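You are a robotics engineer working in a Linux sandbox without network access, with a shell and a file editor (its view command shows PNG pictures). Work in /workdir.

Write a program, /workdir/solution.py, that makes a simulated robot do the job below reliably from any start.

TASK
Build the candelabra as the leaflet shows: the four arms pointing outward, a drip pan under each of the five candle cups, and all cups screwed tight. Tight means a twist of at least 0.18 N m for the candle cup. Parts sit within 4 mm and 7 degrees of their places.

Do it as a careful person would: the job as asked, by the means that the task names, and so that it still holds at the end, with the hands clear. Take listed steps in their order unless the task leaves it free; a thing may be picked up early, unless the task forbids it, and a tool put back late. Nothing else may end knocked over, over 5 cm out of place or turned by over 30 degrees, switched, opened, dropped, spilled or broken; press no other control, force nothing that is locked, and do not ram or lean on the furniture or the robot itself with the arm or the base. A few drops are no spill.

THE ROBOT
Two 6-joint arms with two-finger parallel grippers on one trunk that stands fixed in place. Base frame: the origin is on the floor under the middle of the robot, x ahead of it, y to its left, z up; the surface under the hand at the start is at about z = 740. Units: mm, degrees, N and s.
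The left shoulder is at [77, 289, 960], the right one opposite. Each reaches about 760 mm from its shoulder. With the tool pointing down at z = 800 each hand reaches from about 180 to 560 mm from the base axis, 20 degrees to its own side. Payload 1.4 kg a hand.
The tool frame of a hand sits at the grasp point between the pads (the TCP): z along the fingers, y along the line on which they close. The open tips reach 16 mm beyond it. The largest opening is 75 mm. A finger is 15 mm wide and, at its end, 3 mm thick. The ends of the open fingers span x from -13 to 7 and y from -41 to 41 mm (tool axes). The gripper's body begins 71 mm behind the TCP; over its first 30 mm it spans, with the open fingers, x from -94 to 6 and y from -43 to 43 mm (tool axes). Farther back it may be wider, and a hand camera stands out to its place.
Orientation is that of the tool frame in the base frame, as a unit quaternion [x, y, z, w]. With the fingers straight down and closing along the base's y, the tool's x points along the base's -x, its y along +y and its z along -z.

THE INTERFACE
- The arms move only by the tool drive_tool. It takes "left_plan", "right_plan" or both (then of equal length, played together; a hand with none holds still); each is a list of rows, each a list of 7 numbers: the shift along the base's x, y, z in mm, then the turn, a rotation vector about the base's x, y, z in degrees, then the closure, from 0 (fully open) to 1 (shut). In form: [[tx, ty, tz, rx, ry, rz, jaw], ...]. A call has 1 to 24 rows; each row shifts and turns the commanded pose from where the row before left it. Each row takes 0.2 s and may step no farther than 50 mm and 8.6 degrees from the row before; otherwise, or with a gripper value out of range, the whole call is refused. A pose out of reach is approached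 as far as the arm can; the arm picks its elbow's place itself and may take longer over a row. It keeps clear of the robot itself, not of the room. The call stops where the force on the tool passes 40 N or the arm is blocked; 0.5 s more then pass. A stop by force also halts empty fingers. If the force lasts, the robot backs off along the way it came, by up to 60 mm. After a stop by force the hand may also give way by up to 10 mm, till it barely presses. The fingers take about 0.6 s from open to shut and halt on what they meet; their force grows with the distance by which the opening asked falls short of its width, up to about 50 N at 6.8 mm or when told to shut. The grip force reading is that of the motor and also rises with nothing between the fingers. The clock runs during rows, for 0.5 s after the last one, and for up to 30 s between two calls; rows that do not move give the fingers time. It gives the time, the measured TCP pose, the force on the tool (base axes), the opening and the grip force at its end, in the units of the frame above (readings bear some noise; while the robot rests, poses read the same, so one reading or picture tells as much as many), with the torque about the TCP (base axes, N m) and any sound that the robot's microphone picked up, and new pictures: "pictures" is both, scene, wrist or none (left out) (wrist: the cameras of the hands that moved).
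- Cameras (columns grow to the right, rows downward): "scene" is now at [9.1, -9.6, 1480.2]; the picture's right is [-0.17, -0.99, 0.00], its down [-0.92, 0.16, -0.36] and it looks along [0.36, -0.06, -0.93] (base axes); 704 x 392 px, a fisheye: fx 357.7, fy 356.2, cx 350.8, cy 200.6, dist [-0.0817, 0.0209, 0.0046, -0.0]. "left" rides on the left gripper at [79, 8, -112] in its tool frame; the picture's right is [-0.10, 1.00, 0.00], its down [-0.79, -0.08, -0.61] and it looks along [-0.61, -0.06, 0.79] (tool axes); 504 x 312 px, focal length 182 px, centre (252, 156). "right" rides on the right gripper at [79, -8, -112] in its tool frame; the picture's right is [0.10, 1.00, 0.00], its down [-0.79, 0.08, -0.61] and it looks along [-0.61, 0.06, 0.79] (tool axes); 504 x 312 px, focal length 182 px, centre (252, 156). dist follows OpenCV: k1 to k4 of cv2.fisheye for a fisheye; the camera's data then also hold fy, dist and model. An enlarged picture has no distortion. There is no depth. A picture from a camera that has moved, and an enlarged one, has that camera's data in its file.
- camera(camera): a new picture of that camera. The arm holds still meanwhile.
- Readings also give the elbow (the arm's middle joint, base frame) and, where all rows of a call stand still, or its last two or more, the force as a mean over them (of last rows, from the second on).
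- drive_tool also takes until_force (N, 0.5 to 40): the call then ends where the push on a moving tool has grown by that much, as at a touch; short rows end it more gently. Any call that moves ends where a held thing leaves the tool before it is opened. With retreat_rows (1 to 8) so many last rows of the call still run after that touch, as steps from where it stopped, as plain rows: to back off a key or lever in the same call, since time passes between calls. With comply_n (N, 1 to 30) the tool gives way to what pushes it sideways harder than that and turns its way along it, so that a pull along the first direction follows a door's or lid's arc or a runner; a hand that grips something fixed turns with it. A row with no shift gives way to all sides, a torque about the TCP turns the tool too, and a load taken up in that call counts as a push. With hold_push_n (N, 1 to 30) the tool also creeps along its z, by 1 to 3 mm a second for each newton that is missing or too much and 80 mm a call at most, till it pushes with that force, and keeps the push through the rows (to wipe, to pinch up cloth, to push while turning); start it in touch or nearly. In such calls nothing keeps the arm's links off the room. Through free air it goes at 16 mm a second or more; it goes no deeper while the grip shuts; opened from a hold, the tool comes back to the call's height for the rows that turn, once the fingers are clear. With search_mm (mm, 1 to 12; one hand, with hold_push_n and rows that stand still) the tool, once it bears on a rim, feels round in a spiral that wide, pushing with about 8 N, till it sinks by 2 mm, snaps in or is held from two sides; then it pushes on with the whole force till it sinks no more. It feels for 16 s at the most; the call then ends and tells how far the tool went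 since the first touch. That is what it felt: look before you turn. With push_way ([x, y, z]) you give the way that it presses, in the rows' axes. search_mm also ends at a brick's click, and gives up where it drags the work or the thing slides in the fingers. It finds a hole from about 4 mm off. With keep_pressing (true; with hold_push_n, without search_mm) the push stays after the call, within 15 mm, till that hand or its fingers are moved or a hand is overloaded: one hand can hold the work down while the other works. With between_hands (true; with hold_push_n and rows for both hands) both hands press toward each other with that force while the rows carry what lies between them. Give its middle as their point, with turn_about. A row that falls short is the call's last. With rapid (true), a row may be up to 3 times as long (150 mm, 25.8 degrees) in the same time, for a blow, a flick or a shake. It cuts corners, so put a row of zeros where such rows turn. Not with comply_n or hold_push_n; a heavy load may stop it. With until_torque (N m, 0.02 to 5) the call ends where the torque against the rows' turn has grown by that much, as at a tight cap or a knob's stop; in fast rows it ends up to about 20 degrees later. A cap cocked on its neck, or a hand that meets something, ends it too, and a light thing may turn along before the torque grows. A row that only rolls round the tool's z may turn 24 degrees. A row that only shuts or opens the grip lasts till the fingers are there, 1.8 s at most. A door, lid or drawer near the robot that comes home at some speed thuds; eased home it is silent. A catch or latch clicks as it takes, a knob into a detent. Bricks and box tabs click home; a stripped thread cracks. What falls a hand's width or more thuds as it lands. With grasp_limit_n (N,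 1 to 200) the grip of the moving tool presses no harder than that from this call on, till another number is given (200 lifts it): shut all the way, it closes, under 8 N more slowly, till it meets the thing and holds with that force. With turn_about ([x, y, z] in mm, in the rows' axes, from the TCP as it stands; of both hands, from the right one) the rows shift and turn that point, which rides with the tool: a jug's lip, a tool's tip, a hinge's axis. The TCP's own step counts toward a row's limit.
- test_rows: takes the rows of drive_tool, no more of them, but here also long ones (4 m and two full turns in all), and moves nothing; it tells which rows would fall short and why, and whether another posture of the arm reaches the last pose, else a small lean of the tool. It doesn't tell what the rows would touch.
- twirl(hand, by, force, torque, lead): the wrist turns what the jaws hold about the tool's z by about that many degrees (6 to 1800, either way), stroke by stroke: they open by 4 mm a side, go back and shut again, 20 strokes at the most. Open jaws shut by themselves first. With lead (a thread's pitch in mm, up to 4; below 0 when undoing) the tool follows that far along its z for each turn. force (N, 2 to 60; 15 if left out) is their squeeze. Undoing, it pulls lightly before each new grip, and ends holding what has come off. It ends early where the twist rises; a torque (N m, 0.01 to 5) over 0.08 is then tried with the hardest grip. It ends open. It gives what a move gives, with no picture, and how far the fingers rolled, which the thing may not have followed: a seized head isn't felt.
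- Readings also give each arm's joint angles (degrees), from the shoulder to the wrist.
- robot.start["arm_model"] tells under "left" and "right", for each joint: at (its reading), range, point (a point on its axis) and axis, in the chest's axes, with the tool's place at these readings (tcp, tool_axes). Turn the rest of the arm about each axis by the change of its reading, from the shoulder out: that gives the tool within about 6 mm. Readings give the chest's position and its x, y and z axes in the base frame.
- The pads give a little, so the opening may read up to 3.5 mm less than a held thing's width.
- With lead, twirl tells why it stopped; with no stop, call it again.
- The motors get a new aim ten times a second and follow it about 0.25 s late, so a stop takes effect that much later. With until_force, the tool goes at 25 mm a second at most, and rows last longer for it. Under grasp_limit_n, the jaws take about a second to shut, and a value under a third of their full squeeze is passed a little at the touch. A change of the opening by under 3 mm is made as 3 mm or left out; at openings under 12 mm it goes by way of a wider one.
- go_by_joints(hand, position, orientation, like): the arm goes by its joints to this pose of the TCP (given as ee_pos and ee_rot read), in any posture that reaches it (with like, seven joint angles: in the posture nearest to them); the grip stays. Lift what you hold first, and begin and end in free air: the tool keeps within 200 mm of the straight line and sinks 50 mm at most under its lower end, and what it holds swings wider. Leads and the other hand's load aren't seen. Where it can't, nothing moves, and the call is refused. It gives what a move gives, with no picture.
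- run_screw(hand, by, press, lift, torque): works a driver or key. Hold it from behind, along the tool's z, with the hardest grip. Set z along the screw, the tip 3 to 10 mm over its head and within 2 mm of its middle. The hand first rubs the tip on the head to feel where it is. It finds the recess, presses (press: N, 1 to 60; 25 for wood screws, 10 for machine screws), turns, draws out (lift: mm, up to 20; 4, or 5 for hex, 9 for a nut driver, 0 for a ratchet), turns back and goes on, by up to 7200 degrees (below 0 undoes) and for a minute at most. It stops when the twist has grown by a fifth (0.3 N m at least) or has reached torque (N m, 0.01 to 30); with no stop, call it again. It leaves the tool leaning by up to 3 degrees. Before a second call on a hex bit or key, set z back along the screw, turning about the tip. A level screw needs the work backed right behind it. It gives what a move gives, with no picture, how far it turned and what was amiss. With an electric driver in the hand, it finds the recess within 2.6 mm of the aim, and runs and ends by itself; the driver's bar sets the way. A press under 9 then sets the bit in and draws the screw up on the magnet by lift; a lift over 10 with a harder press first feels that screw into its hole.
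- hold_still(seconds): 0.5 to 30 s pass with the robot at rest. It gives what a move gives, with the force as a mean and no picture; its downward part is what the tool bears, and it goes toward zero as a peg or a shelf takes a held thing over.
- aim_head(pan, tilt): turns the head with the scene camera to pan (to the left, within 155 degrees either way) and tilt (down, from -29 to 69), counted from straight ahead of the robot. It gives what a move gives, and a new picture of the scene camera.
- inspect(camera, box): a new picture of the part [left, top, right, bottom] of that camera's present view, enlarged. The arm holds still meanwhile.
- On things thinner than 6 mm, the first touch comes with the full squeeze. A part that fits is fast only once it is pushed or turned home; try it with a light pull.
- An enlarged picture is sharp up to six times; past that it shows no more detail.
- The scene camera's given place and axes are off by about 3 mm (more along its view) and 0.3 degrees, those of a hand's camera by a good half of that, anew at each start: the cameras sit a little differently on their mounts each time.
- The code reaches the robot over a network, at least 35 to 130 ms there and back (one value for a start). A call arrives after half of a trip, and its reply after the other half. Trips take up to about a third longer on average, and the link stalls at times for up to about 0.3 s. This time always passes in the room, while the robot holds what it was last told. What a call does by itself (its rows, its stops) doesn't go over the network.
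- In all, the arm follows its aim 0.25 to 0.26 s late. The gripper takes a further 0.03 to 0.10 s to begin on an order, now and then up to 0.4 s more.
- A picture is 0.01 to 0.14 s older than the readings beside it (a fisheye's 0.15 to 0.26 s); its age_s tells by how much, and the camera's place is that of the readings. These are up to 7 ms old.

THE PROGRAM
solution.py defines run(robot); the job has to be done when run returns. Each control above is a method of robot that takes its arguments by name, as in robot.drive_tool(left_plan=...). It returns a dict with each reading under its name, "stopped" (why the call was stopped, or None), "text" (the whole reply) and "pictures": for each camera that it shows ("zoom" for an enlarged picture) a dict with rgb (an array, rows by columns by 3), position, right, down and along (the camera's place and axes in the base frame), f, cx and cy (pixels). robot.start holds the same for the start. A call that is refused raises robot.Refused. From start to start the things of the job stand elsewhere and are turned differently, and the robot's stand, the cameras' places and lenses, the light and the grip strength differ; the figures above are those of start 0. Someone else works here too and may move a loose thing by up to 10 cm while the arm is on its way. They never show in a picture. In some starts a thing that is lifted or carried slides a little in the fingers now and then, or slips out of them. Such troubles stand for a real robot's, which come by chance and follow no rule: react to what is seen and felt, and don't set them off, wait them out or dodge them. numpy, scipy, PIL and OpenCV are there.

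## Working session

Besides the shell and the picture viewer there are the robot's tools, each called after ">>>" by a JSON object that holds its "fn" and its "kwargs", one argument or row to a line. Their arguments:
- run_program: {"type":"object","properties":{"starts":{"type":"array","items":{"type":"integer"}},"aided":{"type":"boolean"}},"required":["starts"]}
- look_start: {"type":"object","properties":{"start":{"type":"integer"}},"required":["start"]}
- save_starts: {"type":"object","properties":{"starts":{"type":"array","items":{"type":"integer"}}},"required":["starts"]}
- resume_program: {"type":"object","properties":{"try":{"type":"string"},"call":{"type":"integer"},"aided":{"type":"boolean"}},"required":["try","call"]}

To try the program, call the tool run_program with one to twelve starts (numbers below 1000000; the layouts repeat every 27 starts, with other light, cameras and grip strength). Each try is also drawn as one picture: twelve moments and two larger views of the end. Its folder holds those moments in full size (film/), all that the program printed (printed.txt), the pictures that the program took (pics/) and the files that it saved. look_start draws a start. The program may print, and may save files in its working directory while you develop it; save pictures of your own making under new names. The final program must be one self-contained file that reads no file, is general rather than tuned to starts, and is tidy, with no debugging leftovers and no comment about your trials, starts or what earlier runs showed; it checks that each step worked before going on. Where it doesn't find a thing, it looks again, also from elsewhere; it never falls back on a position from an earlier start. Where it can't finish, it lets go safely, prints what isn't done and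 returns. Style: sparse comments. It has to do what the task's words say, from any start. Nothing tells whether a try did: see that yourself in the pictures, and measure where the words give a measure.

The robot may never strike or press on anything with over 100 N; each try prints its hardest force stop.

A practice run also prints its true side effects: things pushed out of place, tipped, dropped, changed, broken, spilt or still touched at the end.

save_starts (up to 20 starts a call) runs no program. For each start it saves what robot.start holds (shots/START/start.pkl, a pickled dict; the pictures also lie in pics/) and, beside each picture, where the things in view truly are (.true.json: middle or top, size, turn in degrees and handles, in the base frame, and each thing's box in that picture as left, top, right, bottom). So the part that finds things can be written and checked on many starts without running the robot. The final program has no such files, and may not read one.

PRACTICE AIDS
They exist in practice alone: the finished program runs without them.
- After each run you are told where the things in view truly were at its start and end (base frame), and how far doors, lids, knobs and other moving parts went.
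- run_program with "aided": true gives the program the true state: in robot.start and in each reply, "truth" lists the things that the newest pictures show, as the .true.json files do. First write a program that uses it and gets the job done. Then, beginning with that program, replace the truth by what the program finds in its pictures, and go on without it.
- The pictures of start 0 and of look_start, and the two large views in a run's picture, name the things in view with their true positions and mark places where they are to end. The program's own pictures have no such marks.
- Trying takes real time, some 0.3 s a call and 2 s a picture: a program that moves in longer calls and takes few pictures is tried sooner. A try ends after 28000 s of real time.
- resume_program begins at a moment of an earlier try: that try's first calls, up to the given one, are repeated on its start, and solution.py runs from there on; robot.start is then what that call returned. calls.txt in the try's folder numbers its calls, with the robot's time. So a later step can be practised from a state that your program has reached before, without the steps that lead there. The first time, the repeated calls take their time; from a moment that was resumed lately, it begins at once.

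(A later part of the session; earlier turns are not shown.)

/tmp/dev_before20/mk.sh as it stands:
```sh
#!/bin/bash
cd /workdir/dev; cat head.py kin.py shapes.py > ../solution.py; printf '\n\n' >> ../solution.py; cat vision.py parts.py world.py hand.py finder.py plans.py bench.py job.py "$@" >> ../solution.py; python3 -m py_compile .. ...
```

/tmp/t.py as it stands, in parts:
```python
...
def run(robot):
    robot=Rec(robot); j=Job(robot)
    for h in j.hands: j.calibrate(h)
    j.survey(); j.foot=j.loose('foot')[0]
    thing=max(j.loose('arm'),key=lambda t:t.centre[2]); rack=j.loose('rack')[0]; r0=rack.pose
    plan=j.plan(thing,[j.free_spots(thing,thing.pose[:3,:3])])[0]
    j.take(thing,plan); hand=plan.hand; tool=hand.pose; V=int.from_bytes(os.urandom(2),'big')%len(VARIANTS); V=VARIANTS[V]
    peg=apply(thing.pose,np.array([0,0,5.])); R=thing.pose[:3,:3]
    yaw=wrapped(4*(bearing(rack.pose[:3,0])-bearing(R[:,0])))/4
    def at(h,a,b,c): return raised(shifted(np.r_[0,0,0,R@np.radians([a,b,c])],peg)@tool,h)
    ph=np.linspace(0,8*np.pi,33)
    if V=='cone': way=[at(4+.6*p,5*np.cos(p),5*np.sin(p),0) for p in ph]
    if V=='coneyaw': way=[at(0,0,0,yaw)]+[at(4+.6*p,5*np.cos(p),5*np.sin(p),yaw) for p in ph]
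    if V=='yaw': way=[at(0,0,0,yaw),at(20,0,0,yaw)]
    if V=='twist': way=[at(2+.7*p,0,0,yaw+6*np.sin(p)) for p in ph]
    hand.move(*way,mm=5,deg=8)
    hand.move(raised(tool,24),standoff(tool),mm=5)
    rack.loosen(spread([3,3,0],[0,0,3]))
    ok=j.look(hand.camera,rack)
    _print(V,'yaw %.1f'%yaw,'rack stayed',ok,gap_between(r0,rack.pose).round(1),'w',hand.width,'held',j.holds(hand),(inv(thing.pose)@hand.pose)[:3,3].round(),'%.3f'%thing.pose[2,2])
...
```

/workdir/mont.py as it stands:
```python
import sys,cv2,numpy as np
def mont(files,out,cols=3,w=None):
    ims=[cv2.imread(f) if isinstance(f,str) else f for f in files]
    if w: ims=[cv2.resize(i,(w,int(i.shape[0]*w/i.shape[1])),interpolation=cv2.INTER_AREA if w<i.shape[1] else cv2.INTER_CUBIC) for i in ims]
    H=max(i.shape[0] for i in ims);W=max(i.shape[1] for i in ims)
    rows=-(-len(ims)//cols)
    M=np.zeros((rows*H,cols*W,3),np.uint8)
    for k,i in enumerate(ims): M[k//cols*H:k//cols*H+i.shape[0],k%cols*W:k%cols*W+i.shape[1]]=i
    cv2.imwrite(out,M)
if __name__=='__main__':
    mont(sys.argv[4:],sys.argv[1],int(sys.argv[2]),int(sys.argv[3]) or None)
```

>>> {"fn": "run_program", "kwargs": {
  "starts": [12,39,66,93,120,147,174,201],
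  "aided": true
}}

```text
start 12: the program crashed; ended at 21 s after 16 calls; force stops 0; side effects: none; picture: runs/029_start12/film.png
truly, at the start (base frame, mm): candelabra foot middle [480.0, 201.0, 830.0], turned -58.0 degrees; chased stem middle [292.0, 115.0, 762.0], turned -112.0 degrees; blue bead middle [526.0, 83.0, 749.0], turned 3.0 degrees; arm hub middle [307.0, 548.0, 753.0], turned -36.0 degrees; scrolled arm middle [404.0, 600.0, 766.0], turned -62.0 degrees; drip pan middle [486.0, -70.0, 746.0], turned -58.0 degrees; scrolled arm middle [357.0, 207.0, 766.0], turned -96.0 degrees; drip pan middle [351.0, 307.0, 746.0], turned 32.0 degrees; scrolled arm middle [332.0, 436.0, 773.0], turned -178.0 degrees; drip pan middle [558.0, -233.0, 746.0], turned 57.0 degrees; scrolled arm middle [497.0, 535.0, 766.0], turned -13.0 degrees; drip pan middle [395.0, 8.0, 746.0], turned 87.0 degrees; drip pan middle [269.0, -74.0, 746.0], turned 57.0 degrees; candle cup middle [462.0, 2.0, 756.0], turned -97.0 degrees; candle cup middle [335.0, -48.0, 756.0], turned 178.0 degrees; candle cup middle [369.0, -177.0, 756.0], turned -96.0 degrees
truly, at the end (base frame, mm): candelabra foot middle [480.0, 201.0, 830.0], turned -58.0 degrees; chased stem middle [292.0, 115.0, 762.0], turned -112.0 degrees; blue bead middle [526.0, 83.0, 749.0], turned 3.0 degrees; arm hub middle [307.0, 548.0, 753.0], turned -36.0 degrees; flanged neck middle [522.0, 415.0, 758.0], turned -148.0 degrees; scrolled arm middle [404.0, 600.0, 766.0], turned -62.0 degrees; drip pan middle [486.0, -70.0, 746.0], turned -58.0 degrees; scrolled arm middle [357.0, 207.0, 766.0], turned -96.0 degrees; drip pan middle [351.0, 307.0, 746.0], turned 32.0 degrees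; scrolled arm middle [332.0, 436.0, 773.0], turned -178.0 degrees; drip pan middle [558.0, -233.0, 746.0], turned 57.0 degrees; scrolled arm middle [497.0, 535.0, 766.0], turned -13.0 degrees; drip pan middle [395.0, 8.0, 746.0], turned 87.0 degrees; drip pan middle [269.0, -74.0, 746.0], turned 57.0 degrees; candle cup middle [462.0, 2.0, 756.0], turned -97.0 degrees; candle cup middle [335.0, -48.0, 756.0], turned 178.0 degrees
Traceback (most recent call last):
  File "solution.py", line 2337, in run
    j.take(thing,plan); hand=plan.hand; tool=hand.pose; V=int.from_bytes(os.urandom(2),'big')%len(VARIANTS); V=VARIANTS[V]
    ~~~~~~^^^^^^^^^^^^
  File "solution.py", line 2275, in take
    try: _Job.take(s,t,p)
         ~~~~~~~~~^^^^^^^
  File "solution.py", line 1572, in take
    self.sight_loose(hand, thing)
    ~~~~~~~~~~~~~~~~^^^^^^^^^^^^^
  File "solution.py", line 1551, in sight_loose
    raise Failed(f"the {thing.kind} was not in its place")
<run_path>.Failed: the arm was not in its place

start 39: the program crashed; ended at 22 s after 16 calls; force stops 0; side effects: none; picture: runs/029_start39/film.png
truly, at the start (base frame, mm): candelabra foot middle [480.0, 201.0, 830.0], turned -58.0 degrees; chased stem middle [292.0, 115.0, 762.0], turned -112.0 degrees; blue bead middle [526.0, 83.0, 749.0], turned 3.0 degrees; arm hub middle [307.0, 548.0, 753.0], turned -36.0 degrees; flanged neck middle [522.0, 415.0, 758.0], turned -148.0 degrees; scrolled arm middle [404.0, 600.0, 766.0], turned -62.0 degrees; drip pan middle [486.0, -70.0, 746.0], turned -58.0 degrees; scrolled arm middle [357.0, 207.0, 766.0], turned -96.0 degrees; drip pan middle [351.0, 307.0, 746.0], turned 32.0 degrees; scrolled arm middle [332.0, 436.0, 773.0], turned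 -178.0 degrees; drip pan middle [558.0, -233.0, 746.0], turned 57.0 degrees; scrolled arm middle [497.0, 535.0, 766.0], turned -13.0 degrees; drip pan middle [395.0, 8.0, 746.0], turned 87.0 degrees; drip pan middle [269.0, -74.0, 746.0], turned 57.0 degrees; candle cup middle [462.0, 2.0, 756.0], turned -97.0 degrees; candle cup middle [335.0, -48.0, 756.0], turned 178.0 degrees
truly, at the end (base frame, mm): candelabra foot middle [480.0, 201.0, 830.0], turned -58.0 degrees; chased stem middle [292.0, 115.0, 762.0], turned -112.0 degrees; blue bead middle [526.0, 83.0, 749.0], turned 3.0 degrees; arm hub middle [307.0, 548.0, 753.0], turned -36.0 degrees; flanged neck middle [522.0, 415.0, 758.0], turned -148.0 degrees; scrolled arm middle [404.0, 600.0, 766.0], turned -62.0 degrees; drip pan middle [486.0, -70.0, 746.0], turned -58.0 degrees; scrolled arm middle [357.0, 207.0, 766.0], turned -96.0 degrees; drip pan middle [351.0, 307.0, 746.0], turned 32.0 degrees; scrolled arm middle [332.0, 436.0, 773.0], turned -178.0 degrees; drip pan middle [558.0, -233.0, 746.0], turned 57.0 degrees; scrolled arm middle [497.0, 535.0, 766.0], turned -13.0 degrees; drip pan middle [395.0, 8.0, 746.0], turned 87.0 degrees; drip pan middle [269.0, -74.0, 746.0], turned 57.0 degrees; candle cup middle [462.0, 2.0, 756.0], turned -97.0 degrees; candle cup middle [335.0, -48.0, 756.0], turned 178.0 degrees
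Traceback (most recent call last):
  File "solution.py", line 2337, in run
    j.take(thing,plan); hand=plan.hand; tool=hand.pose; V=int.from_bytes(os.urandom(2),'big')%len(VARIANTS); V=VARIANTS[V]
    ~~~~~~^^^^^^^^^^^^
  File "solution.py", line 2275, in take
    try: _Job.take(s,t,p)
         ~~~~~~~~~^^^^^^^
  File "solution.py", line 1573, in take
    stopped = hand.move(standoff(grasp(), 45), standoff(grasp(), 18))
                                 ~~~~~^^
  File "solution.py", line 1566, in grasp
    raise Failed(f"the {thing.kind} was turned")
<run_path>.Failed: the arm was turned

start 66: the program ran to its end; ended at 38 s after 26 calls; force stops 0; side effects: cb rack tipped; cb arm2 is still touched; cb rack does not stay where it was left; picture: runs/029_start66/film.png
truly, at the start (base frame, mm): candelabra foot middle [480.0, 201.0, 830.0], turned -58.0 degrees; chased stem middle [292.0, 115.0, 762.0], turned -112.0 degrees; blue bead middle [526.0, 83.0, 749.0], turned 3.0 degrees; arm hub middle [307.0, 548.0, 753.0], turned -36.0 degrees; flanged neck middle [522.0, 415.0, 758.0], turned -148.0 degrees; scrolled arm middle [404.0, 600.0, 766.0], turned -62.0 degrees; drip pan middle [486.0, -70.0, 746.0], turned -58.0 degrees; scrolled arm middle [357.0, 207.0, 766.0], turned -96.0 degrees; drip pan middle [351.0, 307.0, 746.0], turned 32.0 degrees; scrolled arm middle [332.0, 436.0, 773.0], turned -178.0 degrees; drip pan middle [558.0, -233.0, 746.0], turned 57.0 degrees; scrolled arm middle [497.0, 535.0, 766.0], turned -13.0 degrees; drip pan middle [395.0, 8.0, 746.0], turned 87.0 degrees; drip pan middle [269.0, -74.0, 746.0], turned 57.0 degrees; candle cup middle [462.0, 2.0, 756.0], turned -97.0 degrees; candle cup middle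 [335.0, -48.0, 756.0], turned 178.0 degrees
truly, at the end (base frame, mm): candelabra foot middle [480.0, 201.0, 830.0], turned -58.0 degrees; chased stem middle [292.0, 115.0, 762.0], turned -112.0 degrees; blue bead middle [526.0, 83.0, 749.0], turned 3.0 degrees; arm hub middle [307.0, 548.0, 753.0], turned -36.0 degrees; flanged neck middle [522.0, 415.0, 758.0], turned -148.0 degrees; scrolled arm middle [404.0, 600.0, 766.0], turned -62.0 degrees; drip pan middle [486.0, -70.0, 746.0], turned -58.0 degrees; scrolled arm middle [357.0, 207.0, 766.0], turned -96.0 degrees; drip pan middle [351.0, 307.0, 746.0], turned 32.0 degrees; scrolled arm middle [317.0, 435.0, 834.0], turned -179.0 degrees; drip pan middle [558.0, -233.0, 746.0], turned 57.0 degrees; scrolled arm middle [497.0, 535.0, 766.0], turned -13.0 degrees; drip pan middle [395.0, 8.0, 746.0], turned 87.0 degrees; drip pan middle [269.0, -74.0, 746.0], turned 57.0 degrees; candle cup middle [462.0, 2.0, 756.0], turned -97.0 degrees; candle cup middle [335.0, -48.0, 756.0], turned 178.0 degrees
yaw yaw 3.8 rack stayed False [3.3 0.1] w 6.8 held True [24.  0. 32.] 1.000

start 93: the program crashed; ended at 22 s after 16 calls; force stops 0; side effects: none; picture: runs/029_start93/film.png
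truly, at the start (base frame, mm): candelabra foot middle [480.0, 201.0, 830.0], turned -58.0 degrees; chased stem middle [292.0, 115.0, 762.0], turned -112.0 degrees; blue bead middle [526.0, 83.0, 749.0], turned 3.0 degrees; arm hub middle [307.0, 548.0, 753.0], turned -36.0 degrees; flanged neck middle [522.0, 415.0, 758.0], turned -148.0 degrees; scrolled arm middle [404.0, 600.0, 766.0], turned -62.0 degrees; drip pan middle [486.0, -70.0, 746.0], turned -58.0 degrees; scrolled arm middle [357.0, 207.0, 766.0], turned -96.0 degrees; drip pan middle [351.0, 307.0, 746.0], turned 32.0 degrees; scrolled arm middle [332.0, 436.0, 773.0], turned -178.0 degrees; drip pan middle [558.0, -233.0, 746.0], turned 57.0 degrees; scrolled arm middle [497.0, 535.0, 766.0], turned -13.0 degrees; drip pan middle [395.0, 8.0, 746.0], turned 87.0 degrees; drip pan middle [269.0, -74.0, 746.0], turned 57.0 degrees; candle cup middle [462.0, 2.0, 756.0], turned -97.0 degrees; candle cup middle [335.0, -48.0, 756.0], turned 178.0 degrees
truly, at the end (base frame, mm): candelabra foot middle [480.0, 201.0, 830.0], turned -58.0 degrees; chased stem middle [292.0, 115.0, 762.0], turned -112.0 degrees; blue bead middle [526.0, 83.0, 749.0], turned 3.0 degrees; arm hub middle [307.0, 548.0, 753.0], turned -36.0 degrees; flanged neck middle [522.0, 415.0, 758.0], turned -148.0 degrees; scrolled arm middle [404.0, 600.0, 766.0], turned -62.0 degrees; drip pan middle [486.0, -70.0, 746.0], turned -58.0 degrees; scrolled arm middle [357.0, 207.0, 766.0], turned -96.0 degrees; drip pan middle [351.0, 307.0, 746.0], turned 32.0 degrees; scrolled arm middle [332.0, 436.0, 773.0], turned -178.0 degrees; drip pan middle [558.0, -233.0, 746.0], turned 57.0 degrees; scrolled arm middle [497.0, 535.0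, 766.0], turned -13.0 degrees; drip pan middle [395.0, 8.0, 746.0], turned 87.0 degrees; drip pan middle [269.0, -74.0, 746.0], turned 57.0 degrees; candle cup middle [462.0, 2.0, 756.0], turned -97.0 degrees; candle cup middle [335.0, -48.0, 756.0], turned 178.0 degrees
Traceback (most recent call last):
  File "solution.py", line 2337, in run
    j.take(thing,plan); hand=plan.hand; tool=hand.pose; V=int.from_bytes(os.urandom(2),'big')%len(VARIANTS); V=VARIANTS[V]
    ~~~~~~^^^^^^^^^^^^
  File "solution.py", line 2275, in take
    try: _Job.take(s,t,p)
         ~~~~~~~~~^^^^^^^
  File "solution.py", line 1572, in take
    self.sight_loose(hand, thing)
    ~~~~~~~~~~~~~~~~^^^^^^^^^^^^^
  File "solution.py", line 1551, in sight_loose
    raise Failed(f"the {thing.kind} was not in its place")
<run_path>.Failed: the arm was not in its place

start 120: the program crashed; ended at 20 s after 16 calls; force stops 0; side effects: none; picture: runs/029_start120/film.png
truly, at the start (base frame, mm): candelabra foot middle [480.0, 201.0, 830.0], turned -58.0 degrees; chased stem middle [292.0, 115.0, 762.0], turned -112.0 degrees; blue bead middle [526.0, 83.0, 749.0], turned 3.0 degrees; arm hub middle [307.0, 548.0, 753.0], turned -36.0 degrees; flanged neck middle [522.0, 415.0, 758.0], turned -148.0 degrees; scrolled arm middle [404.0, 600.0, 766.0], turned -62.0 degrees; drip pan middle [486.0, -70.0, 746.0], turned -58.0 degrees; scrolled arm middle [357.0, 207.0, 766.0], turned -96.0 degrees; drip pan middle [351.0, 307.0, 746.0], turned 32.0 degrees; scrolled arm middle [332.0, 436.0, 773.0], turned -178.0 degrees; drip pan middle [558.0, -233.0, 746.0], turned 57.0 degrees; scrolled arm middle [497.0, 535.0, 766.0], turned -13.0 degrees; drip pan middle [395.0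, 8.0, 746.0], turned 87.0 degrees; drip pan middle [269.0, -74.0, 746.0], turned 57.0 degrees; candle cup middle [462.0, 2.0, 756.0], turned -97.0 degrees; candle cup middle [335.0, -48.0, 756.0], turned 178.0 degrees
truly, at the end (base frame, mm): candelabra foot middle [480.0, 201.0, 830.0], turned -58.0 degrees; chased stem middle [292.0, 115.0, 762.0], turned -112.0 degrees; blue bead middle [526.0, 83.0, 749.0], turned 3.0 degrees; arm hub middle [307.0, 548.0, 753.0], turned -36.0 degrees; flanged neck middle [522.0, 415.0, 758.0], turned -148.0 degrees; scrolled arm middle [404.0, 600.0, 766.0], turned -62.0 degrees; drip pan middle [486.0, -70.0, 746.0], turned -58.0 degrees; scrolled arm middle [357.0, 207.0, 766.0], turned -96.0 degrees; drip pan middle [351.0, 307.0, 746.0], turned 32.0 degrees; scrolled arm middle [332.0, 436.0, 773.0], turned -178.0 degrees; drip pan middle [558.0, -233.0, 746.0], turned 57.0 degrees; scrolled arm middle [497.0, 535.0, 766.0], turned -13.0 degrees; drip pan middle [395.0, 8.0, 746.0], turned 87.0 degrees; drip pan middle [269.0, -74.0, 746.0], turned 57.0 degrees; candle cup middle [462.0, 2.0, 756.0], turned -97.0 degrees; candle cup middle [335.0, -48.0, 756.0], turned 178.0 degrees
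Traceback (most recent call last):
  File "solution.py", line 2337, in run
    j.take(thing,plan); hand=plan.hand; tool=hand.pose; V=int.from_bytes(os.urandom(2),'big')%len(VARIANTS); V=VARIANTS[V]
    ~~~~~~^^^^^^^^^^^^
  File "solution.py", line 2275, in take
    try: _Job.take(s,t,p)
         ~~~~~~~~~^^^^^^^
  File "solution.py", line 1572, in take
    self.sight_loose(hand, thing)
    ~~~~~~~~~~~~~~~~^^^^^^^^^^^^^
  File "solution.py", line 1551, in sight_loose
    raise Failed(f"the {thing.kind} was not in its place")
<run_path>.Failed: the arm was not in its place

start 147: the program crashed; ended at 22 s after 16 calls; force stops 0; side effects: none; picture: runs/029_start147/film.png
truly, at the start (base frame, mm): candelabra foot middle [480.0, 201.0, 830.0], turned -58.0 degrees; chased stem middle [292.0, 115.0, 762.0], turned -112.0 degrees; blue bead middle [526.0, 83.0, 749.0], turned 3.0 degrees; arm hub middle [307.0, 548.0, 753.0], turned -36.0 degrees; flanged neck middle [522.0, 415.0, 758.0], turned -148.0 degrees; scrolled arm middle [404.0, 600.0, 766.0], turned -62.0 degrees; drip pan middle [486.0, -70.0, 746.0], turned -58.0 degrees; scrolled arm middle [357.0, 207.0, 766.0], turned -96.0 degrees; drip pan middle [351.0, 307.0, 746.0], turned 32.0 degrees; scrolled arm middle [332.0, 436.0, 773.0], turned -178.0 degrees; drip pan middle [558.0, -233.0, 746.0], turned 57.0 degrees; scrolled arm middle [497.0, 535.0, 766.0], turned -13.0 degrees; drip pan middle [395.0, 8.0, 746.0], turned 87.0 degrees; drip pan middle [269.0, -74.0, 746.0], turned 57.0 degrees; candle cup middle [462.0, 2.0, 756.0], turned -97.0 degrees; candle cup middle [335.0, -48.0, 756.0], turned 178.0 degrees
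truly, at the end (base frame, mm): candelabra foot middle [480.0, 201.0, 830.0], turned -58.0 degrees; chased stem middle [292.0, 115.0, 762.0], turned -112.0 degrees; blue bead middle [526.0, 83.0, 749.0], turned 3.0 degrees; arm hub middle [307.0, 548.0, 753.0], turned -36.0 degrees; flanged neck middle [522.0, 415.0, 758.0], turned -148.0 degrees; scrolled arm middle [404.0, 600.0, 766.0], turned -62.0 degrees; drip pan middle [486.0, -70.0, 746.0], turned -58.0 degrees; scrolled arm middle [357.0, 207.0, 766.0], turned -96.0 degrees; drip pan middle [351.0, 307.0, 746.0], turned 32.0 degrees; scrolled arm middle [332.0, 436.0, 773.0], turned -178.0 degrees; drip pan middle [558.0, -233.0, 746.0], turned 57.0 degrees; scrolled arm middle [497.0, 535.0, 766.0], turned -13.0 degrees; drip pan middle [395.0, 8.0, 746.0], turned 87.0 degrees; drip pan middle [269.0, -74.0, 746.0], turned 57.0 degrees; candle cup middle [462.0, 2.0, 756.0], turned -97.0 degrees; candle cup middle [335.0, -48.0, 756.0], turned 178.0 degrees
Traceback (most recent call last):
  File "solution.py", line 2337, in run
    j.take(thing,plan); hand=plan.hand; tool=hand.pose; V=int.from_bytes(os.urandom(2),'big')%len(VARIANTS); V=VARIANTS[V]
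    ~~~~~~^^^^^^^^^^^^
  File "solution.py", line 2275, in take
    try: _Job.take(s,t,p)
         ~~~~~~~~~^^^^^^^
  File "solution.py", line 1572, in take
    self.sight_loose(hand, thing)
    ~~~~~~~~~~~~~~~~^^^^^^^^^^^^^
  File "solution.py", line 1551, in sight_loose
    raise Failed(f"the {thing.kind} was not in its place")
<run_path>.Failed: the arm was not in its place

start 174: the program crashed; ended at 20 s after 16 calls; force stops 0; side effects: none; picture: runs/029_start174/film.png
truly, at the start (base frame, mm): candelabra foot middle [480.0, 201.0, 830.0], turned -58.0 degrees; chased stem middle [292.0, 115.0, 762.0], turned -112.0 degrees; blue bead middle [526.0, 83.0, 749.0], turned 3.0 degrees; arm hub middle [307.0, 548.0, 753.0], turned -36.0 degrees; flanged neck middle [522.0, 415.0, 758.0], turned -148.0 degrees; scrolled arm middle [404.0, 600.0, 766.0], turned -62.0 degrees; drip pan middle [486.0, -70.0, 746.0], turned -58.0 degrees; scrolled arm middle [357.0, 207.0, 766.0], turned -96.0 degrees; drip pan middle [351.0, 307.0, 746.0], turned 32.0 degrees; scrolled arm middle [332.0, 436.0, 773.0], turned -178.0 degrees; drip pan middle [558.0, -233.0, 746.0], turned 57.0 degrees; scrolled arm middle [497.0, 535.0, 766.0], turned -13.0 degrees; drip pan middle [395.0, 8.0, 746.0], turned 87.0 degrees; drip pan middle [269.0, -74.0, 746.0], turned 57.0 degrees; candle cup middle [462.0, 2.0, 756.0], turned -97.0 degrees; candle cup middle [335.0, -48.0, 756.0], turned 178.0 degrees
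truly, at the end (base frame, mm): candelabra foot middle [480.0, 201.0, 830.0], turned -58.0 degrees; chased stem middle [292.0, 115.0, 762.0], turned -112.0 degrees; blue bead middle [526.0, 83.0, 749.0], turned 3.0 degrees; arm hub middle [307.0, 548.0, 753.0], turned -36.0 degrees; flanged neck middle [522.0, 415.0, 758.0], turned -148.0 degrees; scrolled arm middle [404.0, 600.0, 766.0], turned -62.0 degrees; drip pan middle [486.0, -70.0, 746.0], turned -58.0 degrees; scrolled arm middle [357.0, 207.0, 766.0], turned -96.0 degrees; drip pan middle [351.0, 307.0, 746.0], turned 32.0 degrees; scrolled arm middle [332.0, 436.0, 773.0], turned -178.0 degrees; drip pan middle [558.0, -233.0, 746.0], turned 57.0 degrees; scrolled arm middle [497.0, 535.0, 766.0], turned -13.0 degrees; drip pan middle [395.0, 8.0, 746.0], turned 87.0 degrees; drip pan middle [269.0, -74.0, 746.0], turned 57.0 degrees; candle cup middle [462.0, 2.0, 756.0], turned -97.0 degrees; candle cup middle [335.0, -48.0, 756.0], turned 178.0 degrees
Traceback (most recent call last):
  File "solution.py", line 2337, in run
    j.take(thing,plan); hand=plan.hand; tool=hand.pose; V=int.from_bytes(os.urandom(2),'big')%len(VARIANTS); V=VARIANTS[V]
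    ~~~~~~^^^^^^^^^^^^
  File "solution.py", line 2275, in take
    try: _Job.take(s,t,p)
         ~~~~~~~~~^^^^^^^
  File "solution.py", line 1572, in take
    self.sight_loose(hand, thing)
    ~~~~~~~~~~~~~~~~^^^^^^^^^^^^^
  File "solution.py", line 1551, in sight_loose
    raise Failed(f"the {thing.kind} was not in its place")
<run_path>.Failed: the arm was not in its place

start 201: the program crashed; ended at 22 s after 16 calls; force stops 0; side effects: none; picture: runs/029_start201/film.png
truly, at the start (base frame, mm): candelabra foot middle [480.0, 201.0, 830.0], turned -58.0 degrees; chased stem middle [292.0, 115.0, 762.0], turned -112.0 degrees; blue bead middle [526.0, 83.0, 749.0], turned 3.0 degrees; arm hub middle [307.0, 548.0, 753.0], turned -36.0 degrees; flanged neck middle [522.0, 415.0, 758.0], turned -148.0 degrees; scrolled arm middle [404.0, 600.0, 766.0], turned -62.0 degrees; drip pan middle [486.0, -70.0, 746.0], turned -58.0 degrees; scrolled arm middle [357.0, 207.0, 766.0], turned -96.0 degrees; drip pan middle [351.0, 307.0, 746.0], turned 32.0 degrees; scrolled arm middle [332.0, 436.0, 773.0], turned -178.0 degrees; drip pan middle [558.0, -233.0, 746.0], turned 57.0 degrees; scrolled arm middle [497.0, 535.0, 766.0], turned -13.0 degrees; drip pan middle [395.0, 8.0, 746.0], turned 87.0 degrees; drip pan middle [269.0, -74.0, 746.0], turned 57.0 degrees; candle cup middle [462.0, 2.0, 756.0], turned -97.0 degrees; candle cup middle [335.0, -48.0, 756.0], turned 178.0 degrees
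truly, at the end (base frame, mm): candelabra foot middle [480.0, 201.0, 830.0], turned -58.0 degrees; chased stem middle [292.0, 115.0, 762.0], turned -112.0 degrees; blue bead middle [526.0, 83.0, 749.0], turned 3.0 degrees; arm hub middle [307.0, 548.0, 753.0], turned -36.0 degrees; flanged neck middle [522.0, 415.0, 758.0], turned -148.0 degrees; scrolled arm middle [404.0, 600.0, 766.0], turned -62.0 degrees; drip pan middle [486.0, -70.0, 746.0], turned -58.0 degrees; scrolled arm middle [357.0, 207.0, 766.0], turned -96.0 degrees; drip pan middle [351.0, 307.0, 746.0], turned 32.0 degrees; scrolled arm middle [332.0, 436.0, 773.0], turned -178.0 degrees; drip pan middle [558.0, -233.0, 746.0], turned 57.0 degrees; scrolled arm middle [497.0, 535.0, 766.0], turned -13.0 degrees; drip pan middle [395.0, 8.0, 746.0], turned 87.0 degrees; drip pan middle [269.0, -74.0, 746.0], turned 57.0 degrees; candle cup middle [462.0, 2.0, 756.0], turned -97.0 degrees; candle cup middle [335.0, -48.0, 756.0], turned 178.0 degrees
Traceback (most recent call last):
  File "solution.py", line 2337, in run
    j.take(thing,plan); hand=plan.hand; tool=hand.pose; V=int.from_bytes(os.urandom(2),'big')%len(VARIANTS); V=VARIANTS[V]
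    ~~~~~~^^^^^^^^^^^^
  File "solution.py", line 2275, in take
    try: _Job.take(s,t,p)
         ~~~~~~~~~^^^^^^^
  File "solution.py", line 1572, in take
    self.sight_loose(hand, thing)
    ~~~~~~~~~~~~~~~~^^^^^^^^^^^^^
  File "solution.py", line 1551, in sight_loose
    raise Failed(f"the {thing.kind} was not in its place")
<run_path>.Failed: the arm was not in its place
```

```bash
cd /workdir/dev; sed -i "s/j.survey(); j.foot=j.loose('foot')\[0\]/j.begin()/" t_rack.py; (cat t_rack.py; echo "VARIANTS=['cone','coneyaw','twist']") > /tmp/t.py; ./mk.sh rec.py dj.py /tmp/t.py
```

```text
(no output)
```

>>> {"fn": "run_program", "kwargs": {
  "starts": [12,39,66,93,120,147],
  "aided": true
}}

```text
start 12: the program ran to its end; ended at 41 s after 40 calls; force stops 0; side effects: cb arm2 is still touched; picture: runs/030_start12/film.png
truly, at the start (base frame, mm): candelabra foot middle [480.0, 201.0, 830.0], turned -58.0 degrees; chased stem middle [292.0, 115.0, 762.0], turned -112.0 degrees; blue bead middle [526.0, 83.0, 749.0], turned 3.0 degrees; arm hub middle [307.0, 548.0, 753.0], turned -36.0 degrees; scrolled arm middle [404.0, 600.0, 766.0], turned -62.0 degrees; drip pan middle [486.0, -70.0, 746.0], turned -58.0 degrees; scrolled arm middle [357.0, 207.0, 766.0], turned -96.0 degrees; drip pan middle [351.0, 307.0, 746.0], turned 32.0 degrees; scrolled arm middle [332.0, 436.0, 773.0], turned -178.0 degrees; drip pan middle [558.0, -233.0, 746.0], turned 57.0 degrees; scrolled arm middle [497.0, 535.0, 766.0], turned -13.0 degrees; drip pan middle [395.0, 8.0, 746.0], turned 87.0 degrees; drip pan middle [269.0, -74.0, 746.0], turned 57.0 degrees; candle cup middle [462.0, 2.0, 756.0], turned -97.0 degrees; candle cup middle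 [335.0, -48.0, 756.0], turned 178.0 degrees; candle cup middle [369.0, -177.0, 756.0], turned -96.0 degrees
truly, at the end (base frame, mm): candelabra foot middle [480.0, 201.0, 830.0], turned -58.0 degrees; chased stem middle [292.0, 115.0, 762.0], turned -112.0 degrees; blue bead middle [526.0, 83.0, 749.0], turned 3.0 degrees; arm hub middle [307.0, 548.0, 753.0], turned -36.0 degrees; flanged neck middle [522.0, 415.0, 758.0], turned -148.0 degrees; scrolled arm middle [404.0, 600.0, 766.0], turned -62.0 degrees; drip pan middle [486.0, -70.0, 746.0], turned -58.0 degrees; scrolled arm middle [357.0, 207.0, 766.0], turned -96.0 degrees; drip pan middle [351.0, 307.0, 746.0], turned 32.0 degrees; scrolled arm middle [318.0, 435.0, 831.0], turned -178.0 degrees; drip pan middle [558.0, -233.0, 746.0], turned 57.0 degrees; scrolled arm middle [497.0, 535.0, 766.0], turned -13.0 degrees; drip pan middle [395.0, 8.0, 746.0], turned 87.0 degrees; drip pan middle [269.0, -74.0, 746.0], turned 57.0 degrees; candle cup middle [462.0, 2.0, 756.0], turned -97.0 degrees; candle cup middle [335.0, -48.0, 756.0], turned 178.0 degrees
cone yaw 3.9 rack stayed False [2.9 0. ] w 6.2 held True [25. -0. 33.] 0.999

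start 39: the program ran to its end; ended at 44 s after 40 calls; force stops 0; side effects: cb arm2 is still touched; picture: runs/030_start39/film.png
truly, at the start (base frame, mm): candelabra foot middle [480.0, 201.0, 830.0], turned -58.0 degrees; chased stem middle [292.0, 115.0, 762.0], turned -112.0 degrees; blue bead middle [526.0, 83.0, 749.0], turned 3.0 degrees; arm hub middle [307.0, 548.0, 753.0], turned -36.0 degrees; flanged neck middle [522.0, 415.0, 758.0], turned -148.0 degrees; scrolled arm middle [404.0, 600.0, 766.0], turned -62.0 degrees; drip pan middle [486.0, -70.0, 746.0], turned -58.0 degrees; scrolled arm middle [357.0, 207.0, 766.0], turned -96.0 degrees; drip pan middle [351.0, 307.0, 746.0], turned 32.0 degrees; scrolled arm middle [332.0, 436.0, 773.0], turned -178.0 degrees; drip pan middle [558.0, -233.0, 746.0], turned 57.0 degrees; scrolled arm middle [497.0, 535.0, 766.0], turned -13.0 degrees; drip pan middle [395.0, 8.0, 746.0], turned 87.0 degrees; drip pan middle [269.0, -74.0, 746.0], turned 57.0 degrees; candle cup middle [462.0, 2.0, 756.0], turned -97.0 degrees; candle cup middle [335.0, -48.0, 756.0], turned 178.0 degrees
truly, at the end (base frame, mm): candelabra foot middle [480.0, 201.0, 830.0], turned -58.0 degrees; chased stem middle [292.0, 115.0, 762.0], turned -112.0 degrees; blue bead middle [526.0, 83.0, 749.0], turned 3.0 degrees; arm hub middle [307.0, 548.0, 753.0], turned -36.0 degrees; flanged neck middle [522.0, 415.0, 758.0], turned -148.0 degrees; scrolled arm middle [404.0, 600.0, 766.0], turned -62.0 degrees; drip pan middle [486.0, -70.0, 746.0], turned -58.0 degrees; scrolled arm middle [357.0, 207.0, 766.0], turned -96.0 degrees; drip pan middle [351.0, 307.0, 746.0], turned 32.0 degrees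; scrolled arm middle [318.0, 435.0, 832.0], turned -178.0 degrees; drip pan middle [558.0, -233.0, 746.0], turned 57.0 degrees; scrolled arm middle [497.0, 535.0, 766.0], turned -13.0 degrees; drip pan middle [395.0, 8.0, 746.0], turned 87.0 degrees; drip pan middle [269.0, -74.0, 746.0], turned 57.0 degrees; candle cup middle [462.0, 2.0, 756.0], turned -97.0 degrees; candle cup middle [335.0, -48.0, 756.0], turned 178.0 degrees
cone yaw 4.0 rack stayed False [4.2 0.1] w 6.2 held True [25.  0. 33.] 0.999

start 66: the program ran to its end; ended at 42 s after 42 calls; force stops 0; side effects: cb arm2 is still touched; picture: runs/030_start66/film.png
truly, at the start (base frame, mm): candelabra foot middle [480.0, 201.0, 830.0], turned -58.0 degrees; chased stem middle [292.0, 115.0, 762.0], turned -112.0 degrees; blue bead middle [526.0, 83.0, 749.0], turned 3.0 degrees; arm hub middle [307.0, 548.0, 753.0], turned -36.0 degrees; flanged neck middle [522.0, 415.0, 758.0], turned -148.0 degrees; scrolled arm middle [404.0, 600.0, 766.0], turned -62.0 degrees; drip pan middle [486.0, -70.0, 746.0], turned -58.0 degrees; scrolled arm middle [357.0, 207.0, 766.0], turned -96.0 degrees; drip pan middle [351.0, 307.0, 746.0], turned 32.0 degrees; scrolled arm middle [332.0, 436.0, 773.0], turned -178.0 degrees; drip pan middle [558.0, -233.0, 746.0], turned 57.0 degrees; scrolled arm middle [497.0, 535.0, 766.0], turned -13.0 degrees; drip pan middle [395.0, 8.0, 746.0], turned 87.0 degrees; drip pan middle [269.0, -74.0, 746.0], turned 57.0 degrees; candle cup middle [462.0, 2.0, 756.0], turned -97.0 degrees; candle cup middle [335.0, -48.0, 756.0], turned 178.0 degrees
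truly, at the end (base frame, mm): candelabra foot middle [480.0, 201.0, 830.0], turned -58.0 degrees; chased stem middle [292.0, 115.0, 762.0], turned -112.0 degrees; blue bead middle [526.0, 83.0, 749.0], turned 3.0 degrees; arm hub middle [307.0, 548.0, 753.0], turned -36.0 degrees; flanged neck middle [522.0, 415.0, 758.0], turned -148.0 degrees; scrolled arm middle [404.0, 600.0, 766.0], turned -62.0 degrees; drip pan middle [486.0, -70.0, 746.0], turned -58.0 degrees; scrolled arm middle [357.0, 207.0, 766.0], turned -96.0 degrees; drip pan middle [351.0, 307.0, 746.0], turned 32.0 degrees; scrolled arm middle [318.0, 435.0, 833.0], turned -178.0 degrees; drip pan middle [558.0, -233.0, 746.0], turned 57.0 degrees; scrolled arm middle [497.0, 535.0, 766.0], turned -13.0 degrees; drip pan middle [395.0, 8.0, 746.0], turned 87.0 degrees; drip pan middle [269.0, -74.0, 746.0], turned 57.0 degrees; candle cup middle [462.0, 2.0, 756.0], turned -97.0 degrees; candle cup middle [335.0, -48.0, 756.0], turned 178.0 degrees
twist yaw 3.8 rack stayed False [2.  0.1] w 6.3 held True [25. -0. 32.] 1.000

start 93: the program ran to its end; ended at 43 s after 40 calls; force stops 0; side effects: cb arm2 is still touched; picture: runs/030_start93/film.png
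truly, at the start (base frame, mm): candelabra foot middle [480.0, 201.0, 830.0], turned -58.0 degrees; chased stem middle [292.0, 115.0, 762.0], turned -112.0 degrees; blue bead middle [526.0, 83.0, 749.0], turned 3.0 degrees; arm hub middle [307.0, 548.0, 753.0], turned -36.0 degrees; flanged neck middle [522.0, 415.0, 758.0], turned -148.0 degrees; scrolled arm middle [404.0, 600.0, 766.0], turned -62.0 degrees; drip pan middle [486.0, -70.0, 746.0], turned -58.0 degrees; scrolled arm middle [357.0, 207.0, 766.0], turned -96.0 degrees; drip pan middle [351.0, 307.0, 746.0], turned 32.0 degrees; scrolled arm middle [332.0, 436.0, 773.0], turned -178.0 degrees; drip pan middle [558.0, -233.0, 746.0], turned 57.0 degrees; scrolled arm middle [497.0, 535.0, 766.0], turned -13.0 degrees; drip pan middle [395.0, 8.0, 746.0], turned 87.0 degrees; drip pan middle [269.0, -74.0, 746.0], turned 57.0 degrees; candle cup middle [462.0, 2.0, 756.0], turned -97.0 degrees; candle cup middle [335.0, -48.0, 756.0], turned 178.0 degrees
truly, at the end (base frame, mm): candelabra foot middle [480.0, 201.0, 830.0], turned -58.0 degrees; chased stem middle [292.0, 115.0, 762.0], turned -112.0 degrees; blue bead middle [526.0, 83.0, 749.0], turned 3.0 degrees; arm hub middle [307.0, 548.0, 753.0], turned -36.0 degrees; flanged neck middle [522.0, 415.0, 758.0], turned -148.0 degrees; scrolled arm middle [404.0, 600.0, 766.0], turned -62.0 degrees; drip pan middle [486.0, -70.0, 746.0], turned -58.0 degrees; scrolled arm middle [357.0, 207.0, 766.0], turned -96.0 degrees; drip pan middle [351.0, 307.0, 746.0], turned 32.0 degrees; scrolled arm middle [319.0, 434.0, 832.0], turned -178.0 degrees; drip pan middle [558.0, -233.0, 746.0], turned 57.0 degrees; scrolled arm middle [497.0, 535.0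, 766.0], turned -13.0 degrees; drip pan middle [395.0, 8.0, 746.0], turned 87.0 degrees; drip pan middle [269.0, -74.0, 746.0], turned 57.0 degrees; candle cup middle [462.0, 2.0, 756.0], turned -97.0 degrees; candle cup middle [335.0, -48.0, 756.0], turned 178.0 degrees
cone yaw 3.5 rack stayed False [2.2 0. ] w 6.3 held True [24. -0. 33.] 0.999

start 120: the program ran to its end; ended at 39 s after 41 calls; force stops 0; side effects: cb arm2 is still touched; picture: runs/030_start120/film.png
truly, at the start (base frame, mm): candelabra foot middle [480.0, 201.0, 830.0], turned -58.0 degrees; chased stem middle [292.0, 115.0, 762.0], turned -112.0 degrees; blue bead middle [526.0, 83.0, 749.0], turned 3.0 degrees; arm hub middle [307.0, 548.0, 753.0], turned -36.0 degrees; flanged neck middle [522.0, 415.0, 758.0], turned -148.0 degrees; scrolled arm middle [404.0, 600.0, 766.0], turned -62.0 degrees; drip pan middle [486.0, -70.0, 746.0], turned -58.0 degrees; scrolled arm middle [357.0, 207.0, 766.0], turned -96.0 degrees; drip pan middle [351.0, 307.0, 746.0], turned 32.0 degrees; scrolled arm middle [332.0, 436.0, 773.0], turned -178.0 degrees; drip pan middle [558.0, -233.0, 746.0], turned 57.0 degrees; scrolled arm middle [497.0, 535.0, 766.0], turned -13.0 degrees; drip pan middle [395.0, 8.0, 746.0], turned 87.0 degrees; drip pan middle [269.0, -74.0, 746.0], turned 57.0 degrees; candle cup middle [462.0, 2.0, 756.0], turned -97.0 degrees; candle cup middle [335.0, -48.0, 756.0], turned 178.0 degrees
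truly, at the end (base frame, mm): candelabra foot middle [480.0, 201.0, 830.0], turned -58.0 degrees; chased stem middle [292.0, 115.0, 762.0], turned -112.0 degrees; blue bead middle [526.0, 83.0, 749.0], turned 3.0 degrees; arm hub middle [307.0, 548.0, 753.0], turned -36.0 degrees; flanged neck middle [522.0, 415.0, 758.0], turned -148.0 degrees; scrolled arm middle [404.0, 600.0, 766.0], turned -62.0 degrees; drip pan middle [486.0, -70.0, 746.0], turned -58.0 degrees; scrolled arm middle [357.0, 207.0, 766.0], turned -96.0 degrees; drip pan middle [351.0, 307.0, 746.0], turned 32.0 degrees; scrolled arm middle [316.0, 436.0, 834.0], turned -178.0 degrees; drip pan middle [558.0, -233.0, 746.0], turned 57.0 degrees; scrolled arm middle [497.0, 535.0, 766.0], turned -13.0 degrees; drip pan middle [395.0, 8.0, 746.0], turned 87.0 degrees; drip pan middle [269.0, -74.0, 746.0], turned 57.0 degrees; candle cup middle [462.0, 2.0, 756.0], turned -97.0 degrees; candle cup middle [335.0, -48.0, 756.0], turned 178.0 degrees
twist yaw 4.0 rack stayed False [2.7 0.1] w 6.3 held True [25. -0. 32.] 1.000

start 147: the program ran to its end; ended at 42 s after 40 calls; force stops 0; side effects: cb arm2 is still touched; picture: runs/030_start147/film.png
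truly, at the start (base frame, mm): candelabra foot middle [480.0, 201.0, 830.0], turned -58.0 degrees; chased stem middle [292.0, 115.0, 762.0], turned -112.0 degrees; blue bead middle [526.0, 83.0, 749.0], turned 3.0 degrees; arm hub middle [307.0, 548.0, 753.0], turned -36.0 degrees; flanged neck middle [522.0, 415.0, 758.0], turned -148.0 degrees; scrolled arm middle [404.0, 600.0, 766.0], turned -62.0 degrees; drip pan middle [486.0, -70.0, 746.0], turned -58.0 degrees; scrolled arm middle [357.0, 207.0, 766.0], turned -96.0 degrees; drip pan middle [351.0, 307.0, 746.0], turned 32.0 degrees; scrolled arm middle [332.0, 436.0, 773.0], turned -178.0 degrees; drip pan middle [558.0, -233.0, 746.0], turned 57.0 degrees; scrolled arm middle [497.0, 535.0, 766.0], turned -13.0 degrees; drip pan middle [395.0, 8.0, 746.0], turned 87.0 degrees; drip pan middle [269.0, -74.0, 746.0], turned 57.0 degrees; candle cup middle [462.0, 2.0, 756.0], turned -97.0 degrees; candle cup middle [335.0, -48.0, 756.0], turned 178.0 degrees
truly, at the end (base frame, mm): candelabra foot middle [480.0, 201.0, 830.0], turned -58.0 degrees; chased stem middle [292.0, 115.0, 762.0], turned -112.0 degrees; blue bead middle [526.0, 83.0, 749.0], turned 3.0 degrees; arm hub middle [307.0, 548.0, 753.0], turned -36.0 degrees; flanged neck middle [522.0, 415.0, 758.0], turned -148.0 degrees; scrolled arm middle [404.0, 600.0, 766.0], turned -62.0 degrees; drip pan middle [486.0, -70.0, 746.0], turned -58.0 degrees; scrolled arm middle [357.0, 207.0, 766.0], turned -96.0 degrees; drip pan middle [351.0, 307.0, 746.0], turned 32.0 degrees; scrolled arm middle [318.0, 437.0, 834.0], turned -178.0 degrees; drip pan middle [558.0, -233.0, 746.0], turned 57.0 degrees; scrolled arm middle [497.0, 535.0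, 766.0], turned -13.0 degrees; drip pan middle [395.0, 8.0, 746.0], turned 87.0 degrees; drip pan middle [269.0, -74.0, 746.0], turned 57.0 degrees; candle cup middle [462.0, 2.0, 756.0], turned -97.0 degrees; candle cup middle [335.0, -48.0, 756.0], turned 178.0 degrees
twist yaw 4.2 rack stayed False [1.5 0. ] w 6.4 held True [25. -0. 33.] 1.000
```

```bash
cd /workdir/runs; for d in 030_*; do grep -E 'rack q|TAKE|  p ' $d/dbg.txt | tail -6 | cut -c1-130; echo; done; python3 /workdir/mont.py /tmp/a.png 3 600 $(for d in 030_start12 030_start39 030_start66 030_start93 030_start120 030_start147; do ls $d/v*.jpg | tail -2 | head -1; done)
```

```text
     p 32 l 5 [332.8 435.5 798.7] st [-0.5  0.6 -0.7] F [-0.1  1.   1.1] T -0.02 w 22.9 el 138
     p 34 l 4 [337.6 436.2 779.1] st [-0.6  0.1  0.2] F [-0.4  0.   0.8] T -0.02 w 22.9 el 139
     p 35 l 2 [338.2 436.8 779.2] st [-1.2 -0.5  0.1] F [-1.4  0.1  0.1] T 0.1 w 6.2 el 138
     p 37 l 33 [332.4 437.7 797.1] st [4.6 0.9 1.2] F [ 2.3  0.2 -2.3] T 0.06 w 6.2 el 135
     p 38 l 11 [323.9 435.4 838.3] st [3.5 1.7 4. ] F [ 0.  -0.3 -3. ] T 0.01 w 6.2 el 136
     m 39 left rack q0.15 n31 [1.07 4.38 1.21] [ 0.08 -0.56 -2.2 ] BAD

     p 34 l 4 [338.8 433.7 781.4] st [-0.6 -1.1 -0.6] F [ 1.   1.1 -0.2] T -0.01 w 23.6 el 133
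     p 35 l 1 [337.  434.5 779.5] st [-0.2 -1.1  0.1] F [ 1.2  0.3 -0.5] T 0.01 w 23.6 el 134
     p 36 l 2 [337.2 435.5 779.3] st [-0.4 -2.1  0.3] F [-0.2  0.3  0.5] T 0.09 w 6.3 el 134
     p 38 l 33 [334.7 431.  797.1] st [2.2 0.6 2.2] F [ 1.5  0.7 -2.4] T -0.02 w 6.3 el 133
     p 39 l 11 [322.  435.7 841.1] st [ 4.6 -0.2  2.4] F [ 0.7 -0.2 -2.5] T -0.01 w 6.3 el 131
     m 40 left rack q0.26 n51 [-1.12 -0.1  -0.97] [ 0.65 -0.27 -0.74] BAD

     p 32 l 5 [330.3 436.8 797.8] st [ 0.5 -0.4 -0.4] F [0.4 0.2 1.1] T -0.01 w 23.1 el 134
     p 34 l 4 [335.3 436.1 780.4] st [-0.  -0.3 -0.6] F [-1.1  0.6  0.9] T -0.01 w 23.1 el 134
     p 35 l 2 [335.2 436.2 780. ] st [ 0.1 -0.4 -0.2] F [-0.1 -0.7  2. ] T 0.06 w 6.4 el 134
     p 37 l 33 [333.1 432.5 797.4] st [2.4 1.5 2.1] F [ 0.5  0.8 -2.5] T 0.01 w 6.4 el 133
     p 38 l 11 [321.6 438.2 841.7] st [ 3.3 -0.7  2.4] F [ 0.2  0.3 -3. ] T 0.03 w 6.4 el 130
     m 39 left rack q0.25 n47 [-0.12  3.15  0.92] [-0.38 -0.43 -1.2 ] BAD

     p 32 l 5 [337.7 434.9 798.4] st [-0.8 -0.4 -0.3] F [-0.9  0.2  0.9] T -0.03 w 23.2 el 133
     p 34 l 4 [339.4 433.7 780.1] st [-0.6  0.3 -0.5] F [-1.2  0.6  0.4] T 0.0 w 23.2 el 134
     p 35 l 2 [339.5 434.4 779.8] st [-0.7 -0.5 -0.3] F [-1.2 -0.4  2. ] T 0.05 w 6.2 el 134
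     p 37 l 33 [335.9 435.6 796.6] st [2.8 0.9 2.1] F [ 1.   1.5 -2.8] T 0.06 w 6.2 el 130
     p 38 l 11 [325.4 434.5 840.9] st [4.  0.5 3.1] F [-0.3 -0.1 -3.4] T -0.01 w 6.2 el 131
     m 39 left rack q0.17 n32 [3.06 3.72 0.64] [ 0.31 -0.55 -2.35] BAD

     p 35 l 1 [335.3 434.5 779.9] st [-0.2  0.1 -0.6] F [-0.6 -0.3  0.4] T 0.05 w 22.9 el 133
     p 36 l 1 [333.7 433.5 779.8] st [ 0.9  0.  -0. ] F [ 1.   0.8 -0.2] T 0.02 w 22.9 el 134
     p 37 l 2 [334.2 433.7 780.2] st [ 0.4 -0.1 -0.5] F [-1.   0.2  0.2] T 0.07 w 6.3 el 134
     p 39 l 33 [332.7 430.9 798.9] st [2.1 0.9 0.5] F [-0.4 -0.3 -2.9] T 0.01 w 6.3 el 133
     p 40 l 11 [320.5 433.5 840.8] st [3.2 0.6 2. ] F [ 0.1 -0.5 -3.2] T 0.03 w 6.3 el 131
     m 41 left rack q0.28 n55 [ 0.53 -3.65 -0.67] [-0.31 -0.5  -1.26] BAD

     p 32 l 5 [334.7 435.8 798.2] st [ 0.1  0.6 -0.2] F [ 0.7  1.2 -0.5] T 0.01 w 23.2 el 133
     p 34 l 4 [339.1 435.8 780. ] st [-0.2  0.8  0. ] F [0.1 1.1 1.1] T 0.01 w 23.2 el 134
     p 35 l 2 [338.8 437.  780.2] st [ 0.1 -0.4 -0.2] F [-0.2 -0.3  1.3] T 0.06 w 6.3 el 133
     p 37 l 33 [335.5 439.2 798.2] st [ 3.3 -0.1  0.9] F [ 1.7  1.6 -3.2] T 0.02 w 6.3 el 129
     p 38 l 11 [325.6 435.8 840.6] st [3.9 0.6 2.6] F [ 1.3  0.1 -3.1] T 0.0 w 6.3 el 131
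     m 39 left rack q0.21 n41 [0.54 4.38 0.34] [-0.25 -0.46 -1.96] BAD
```

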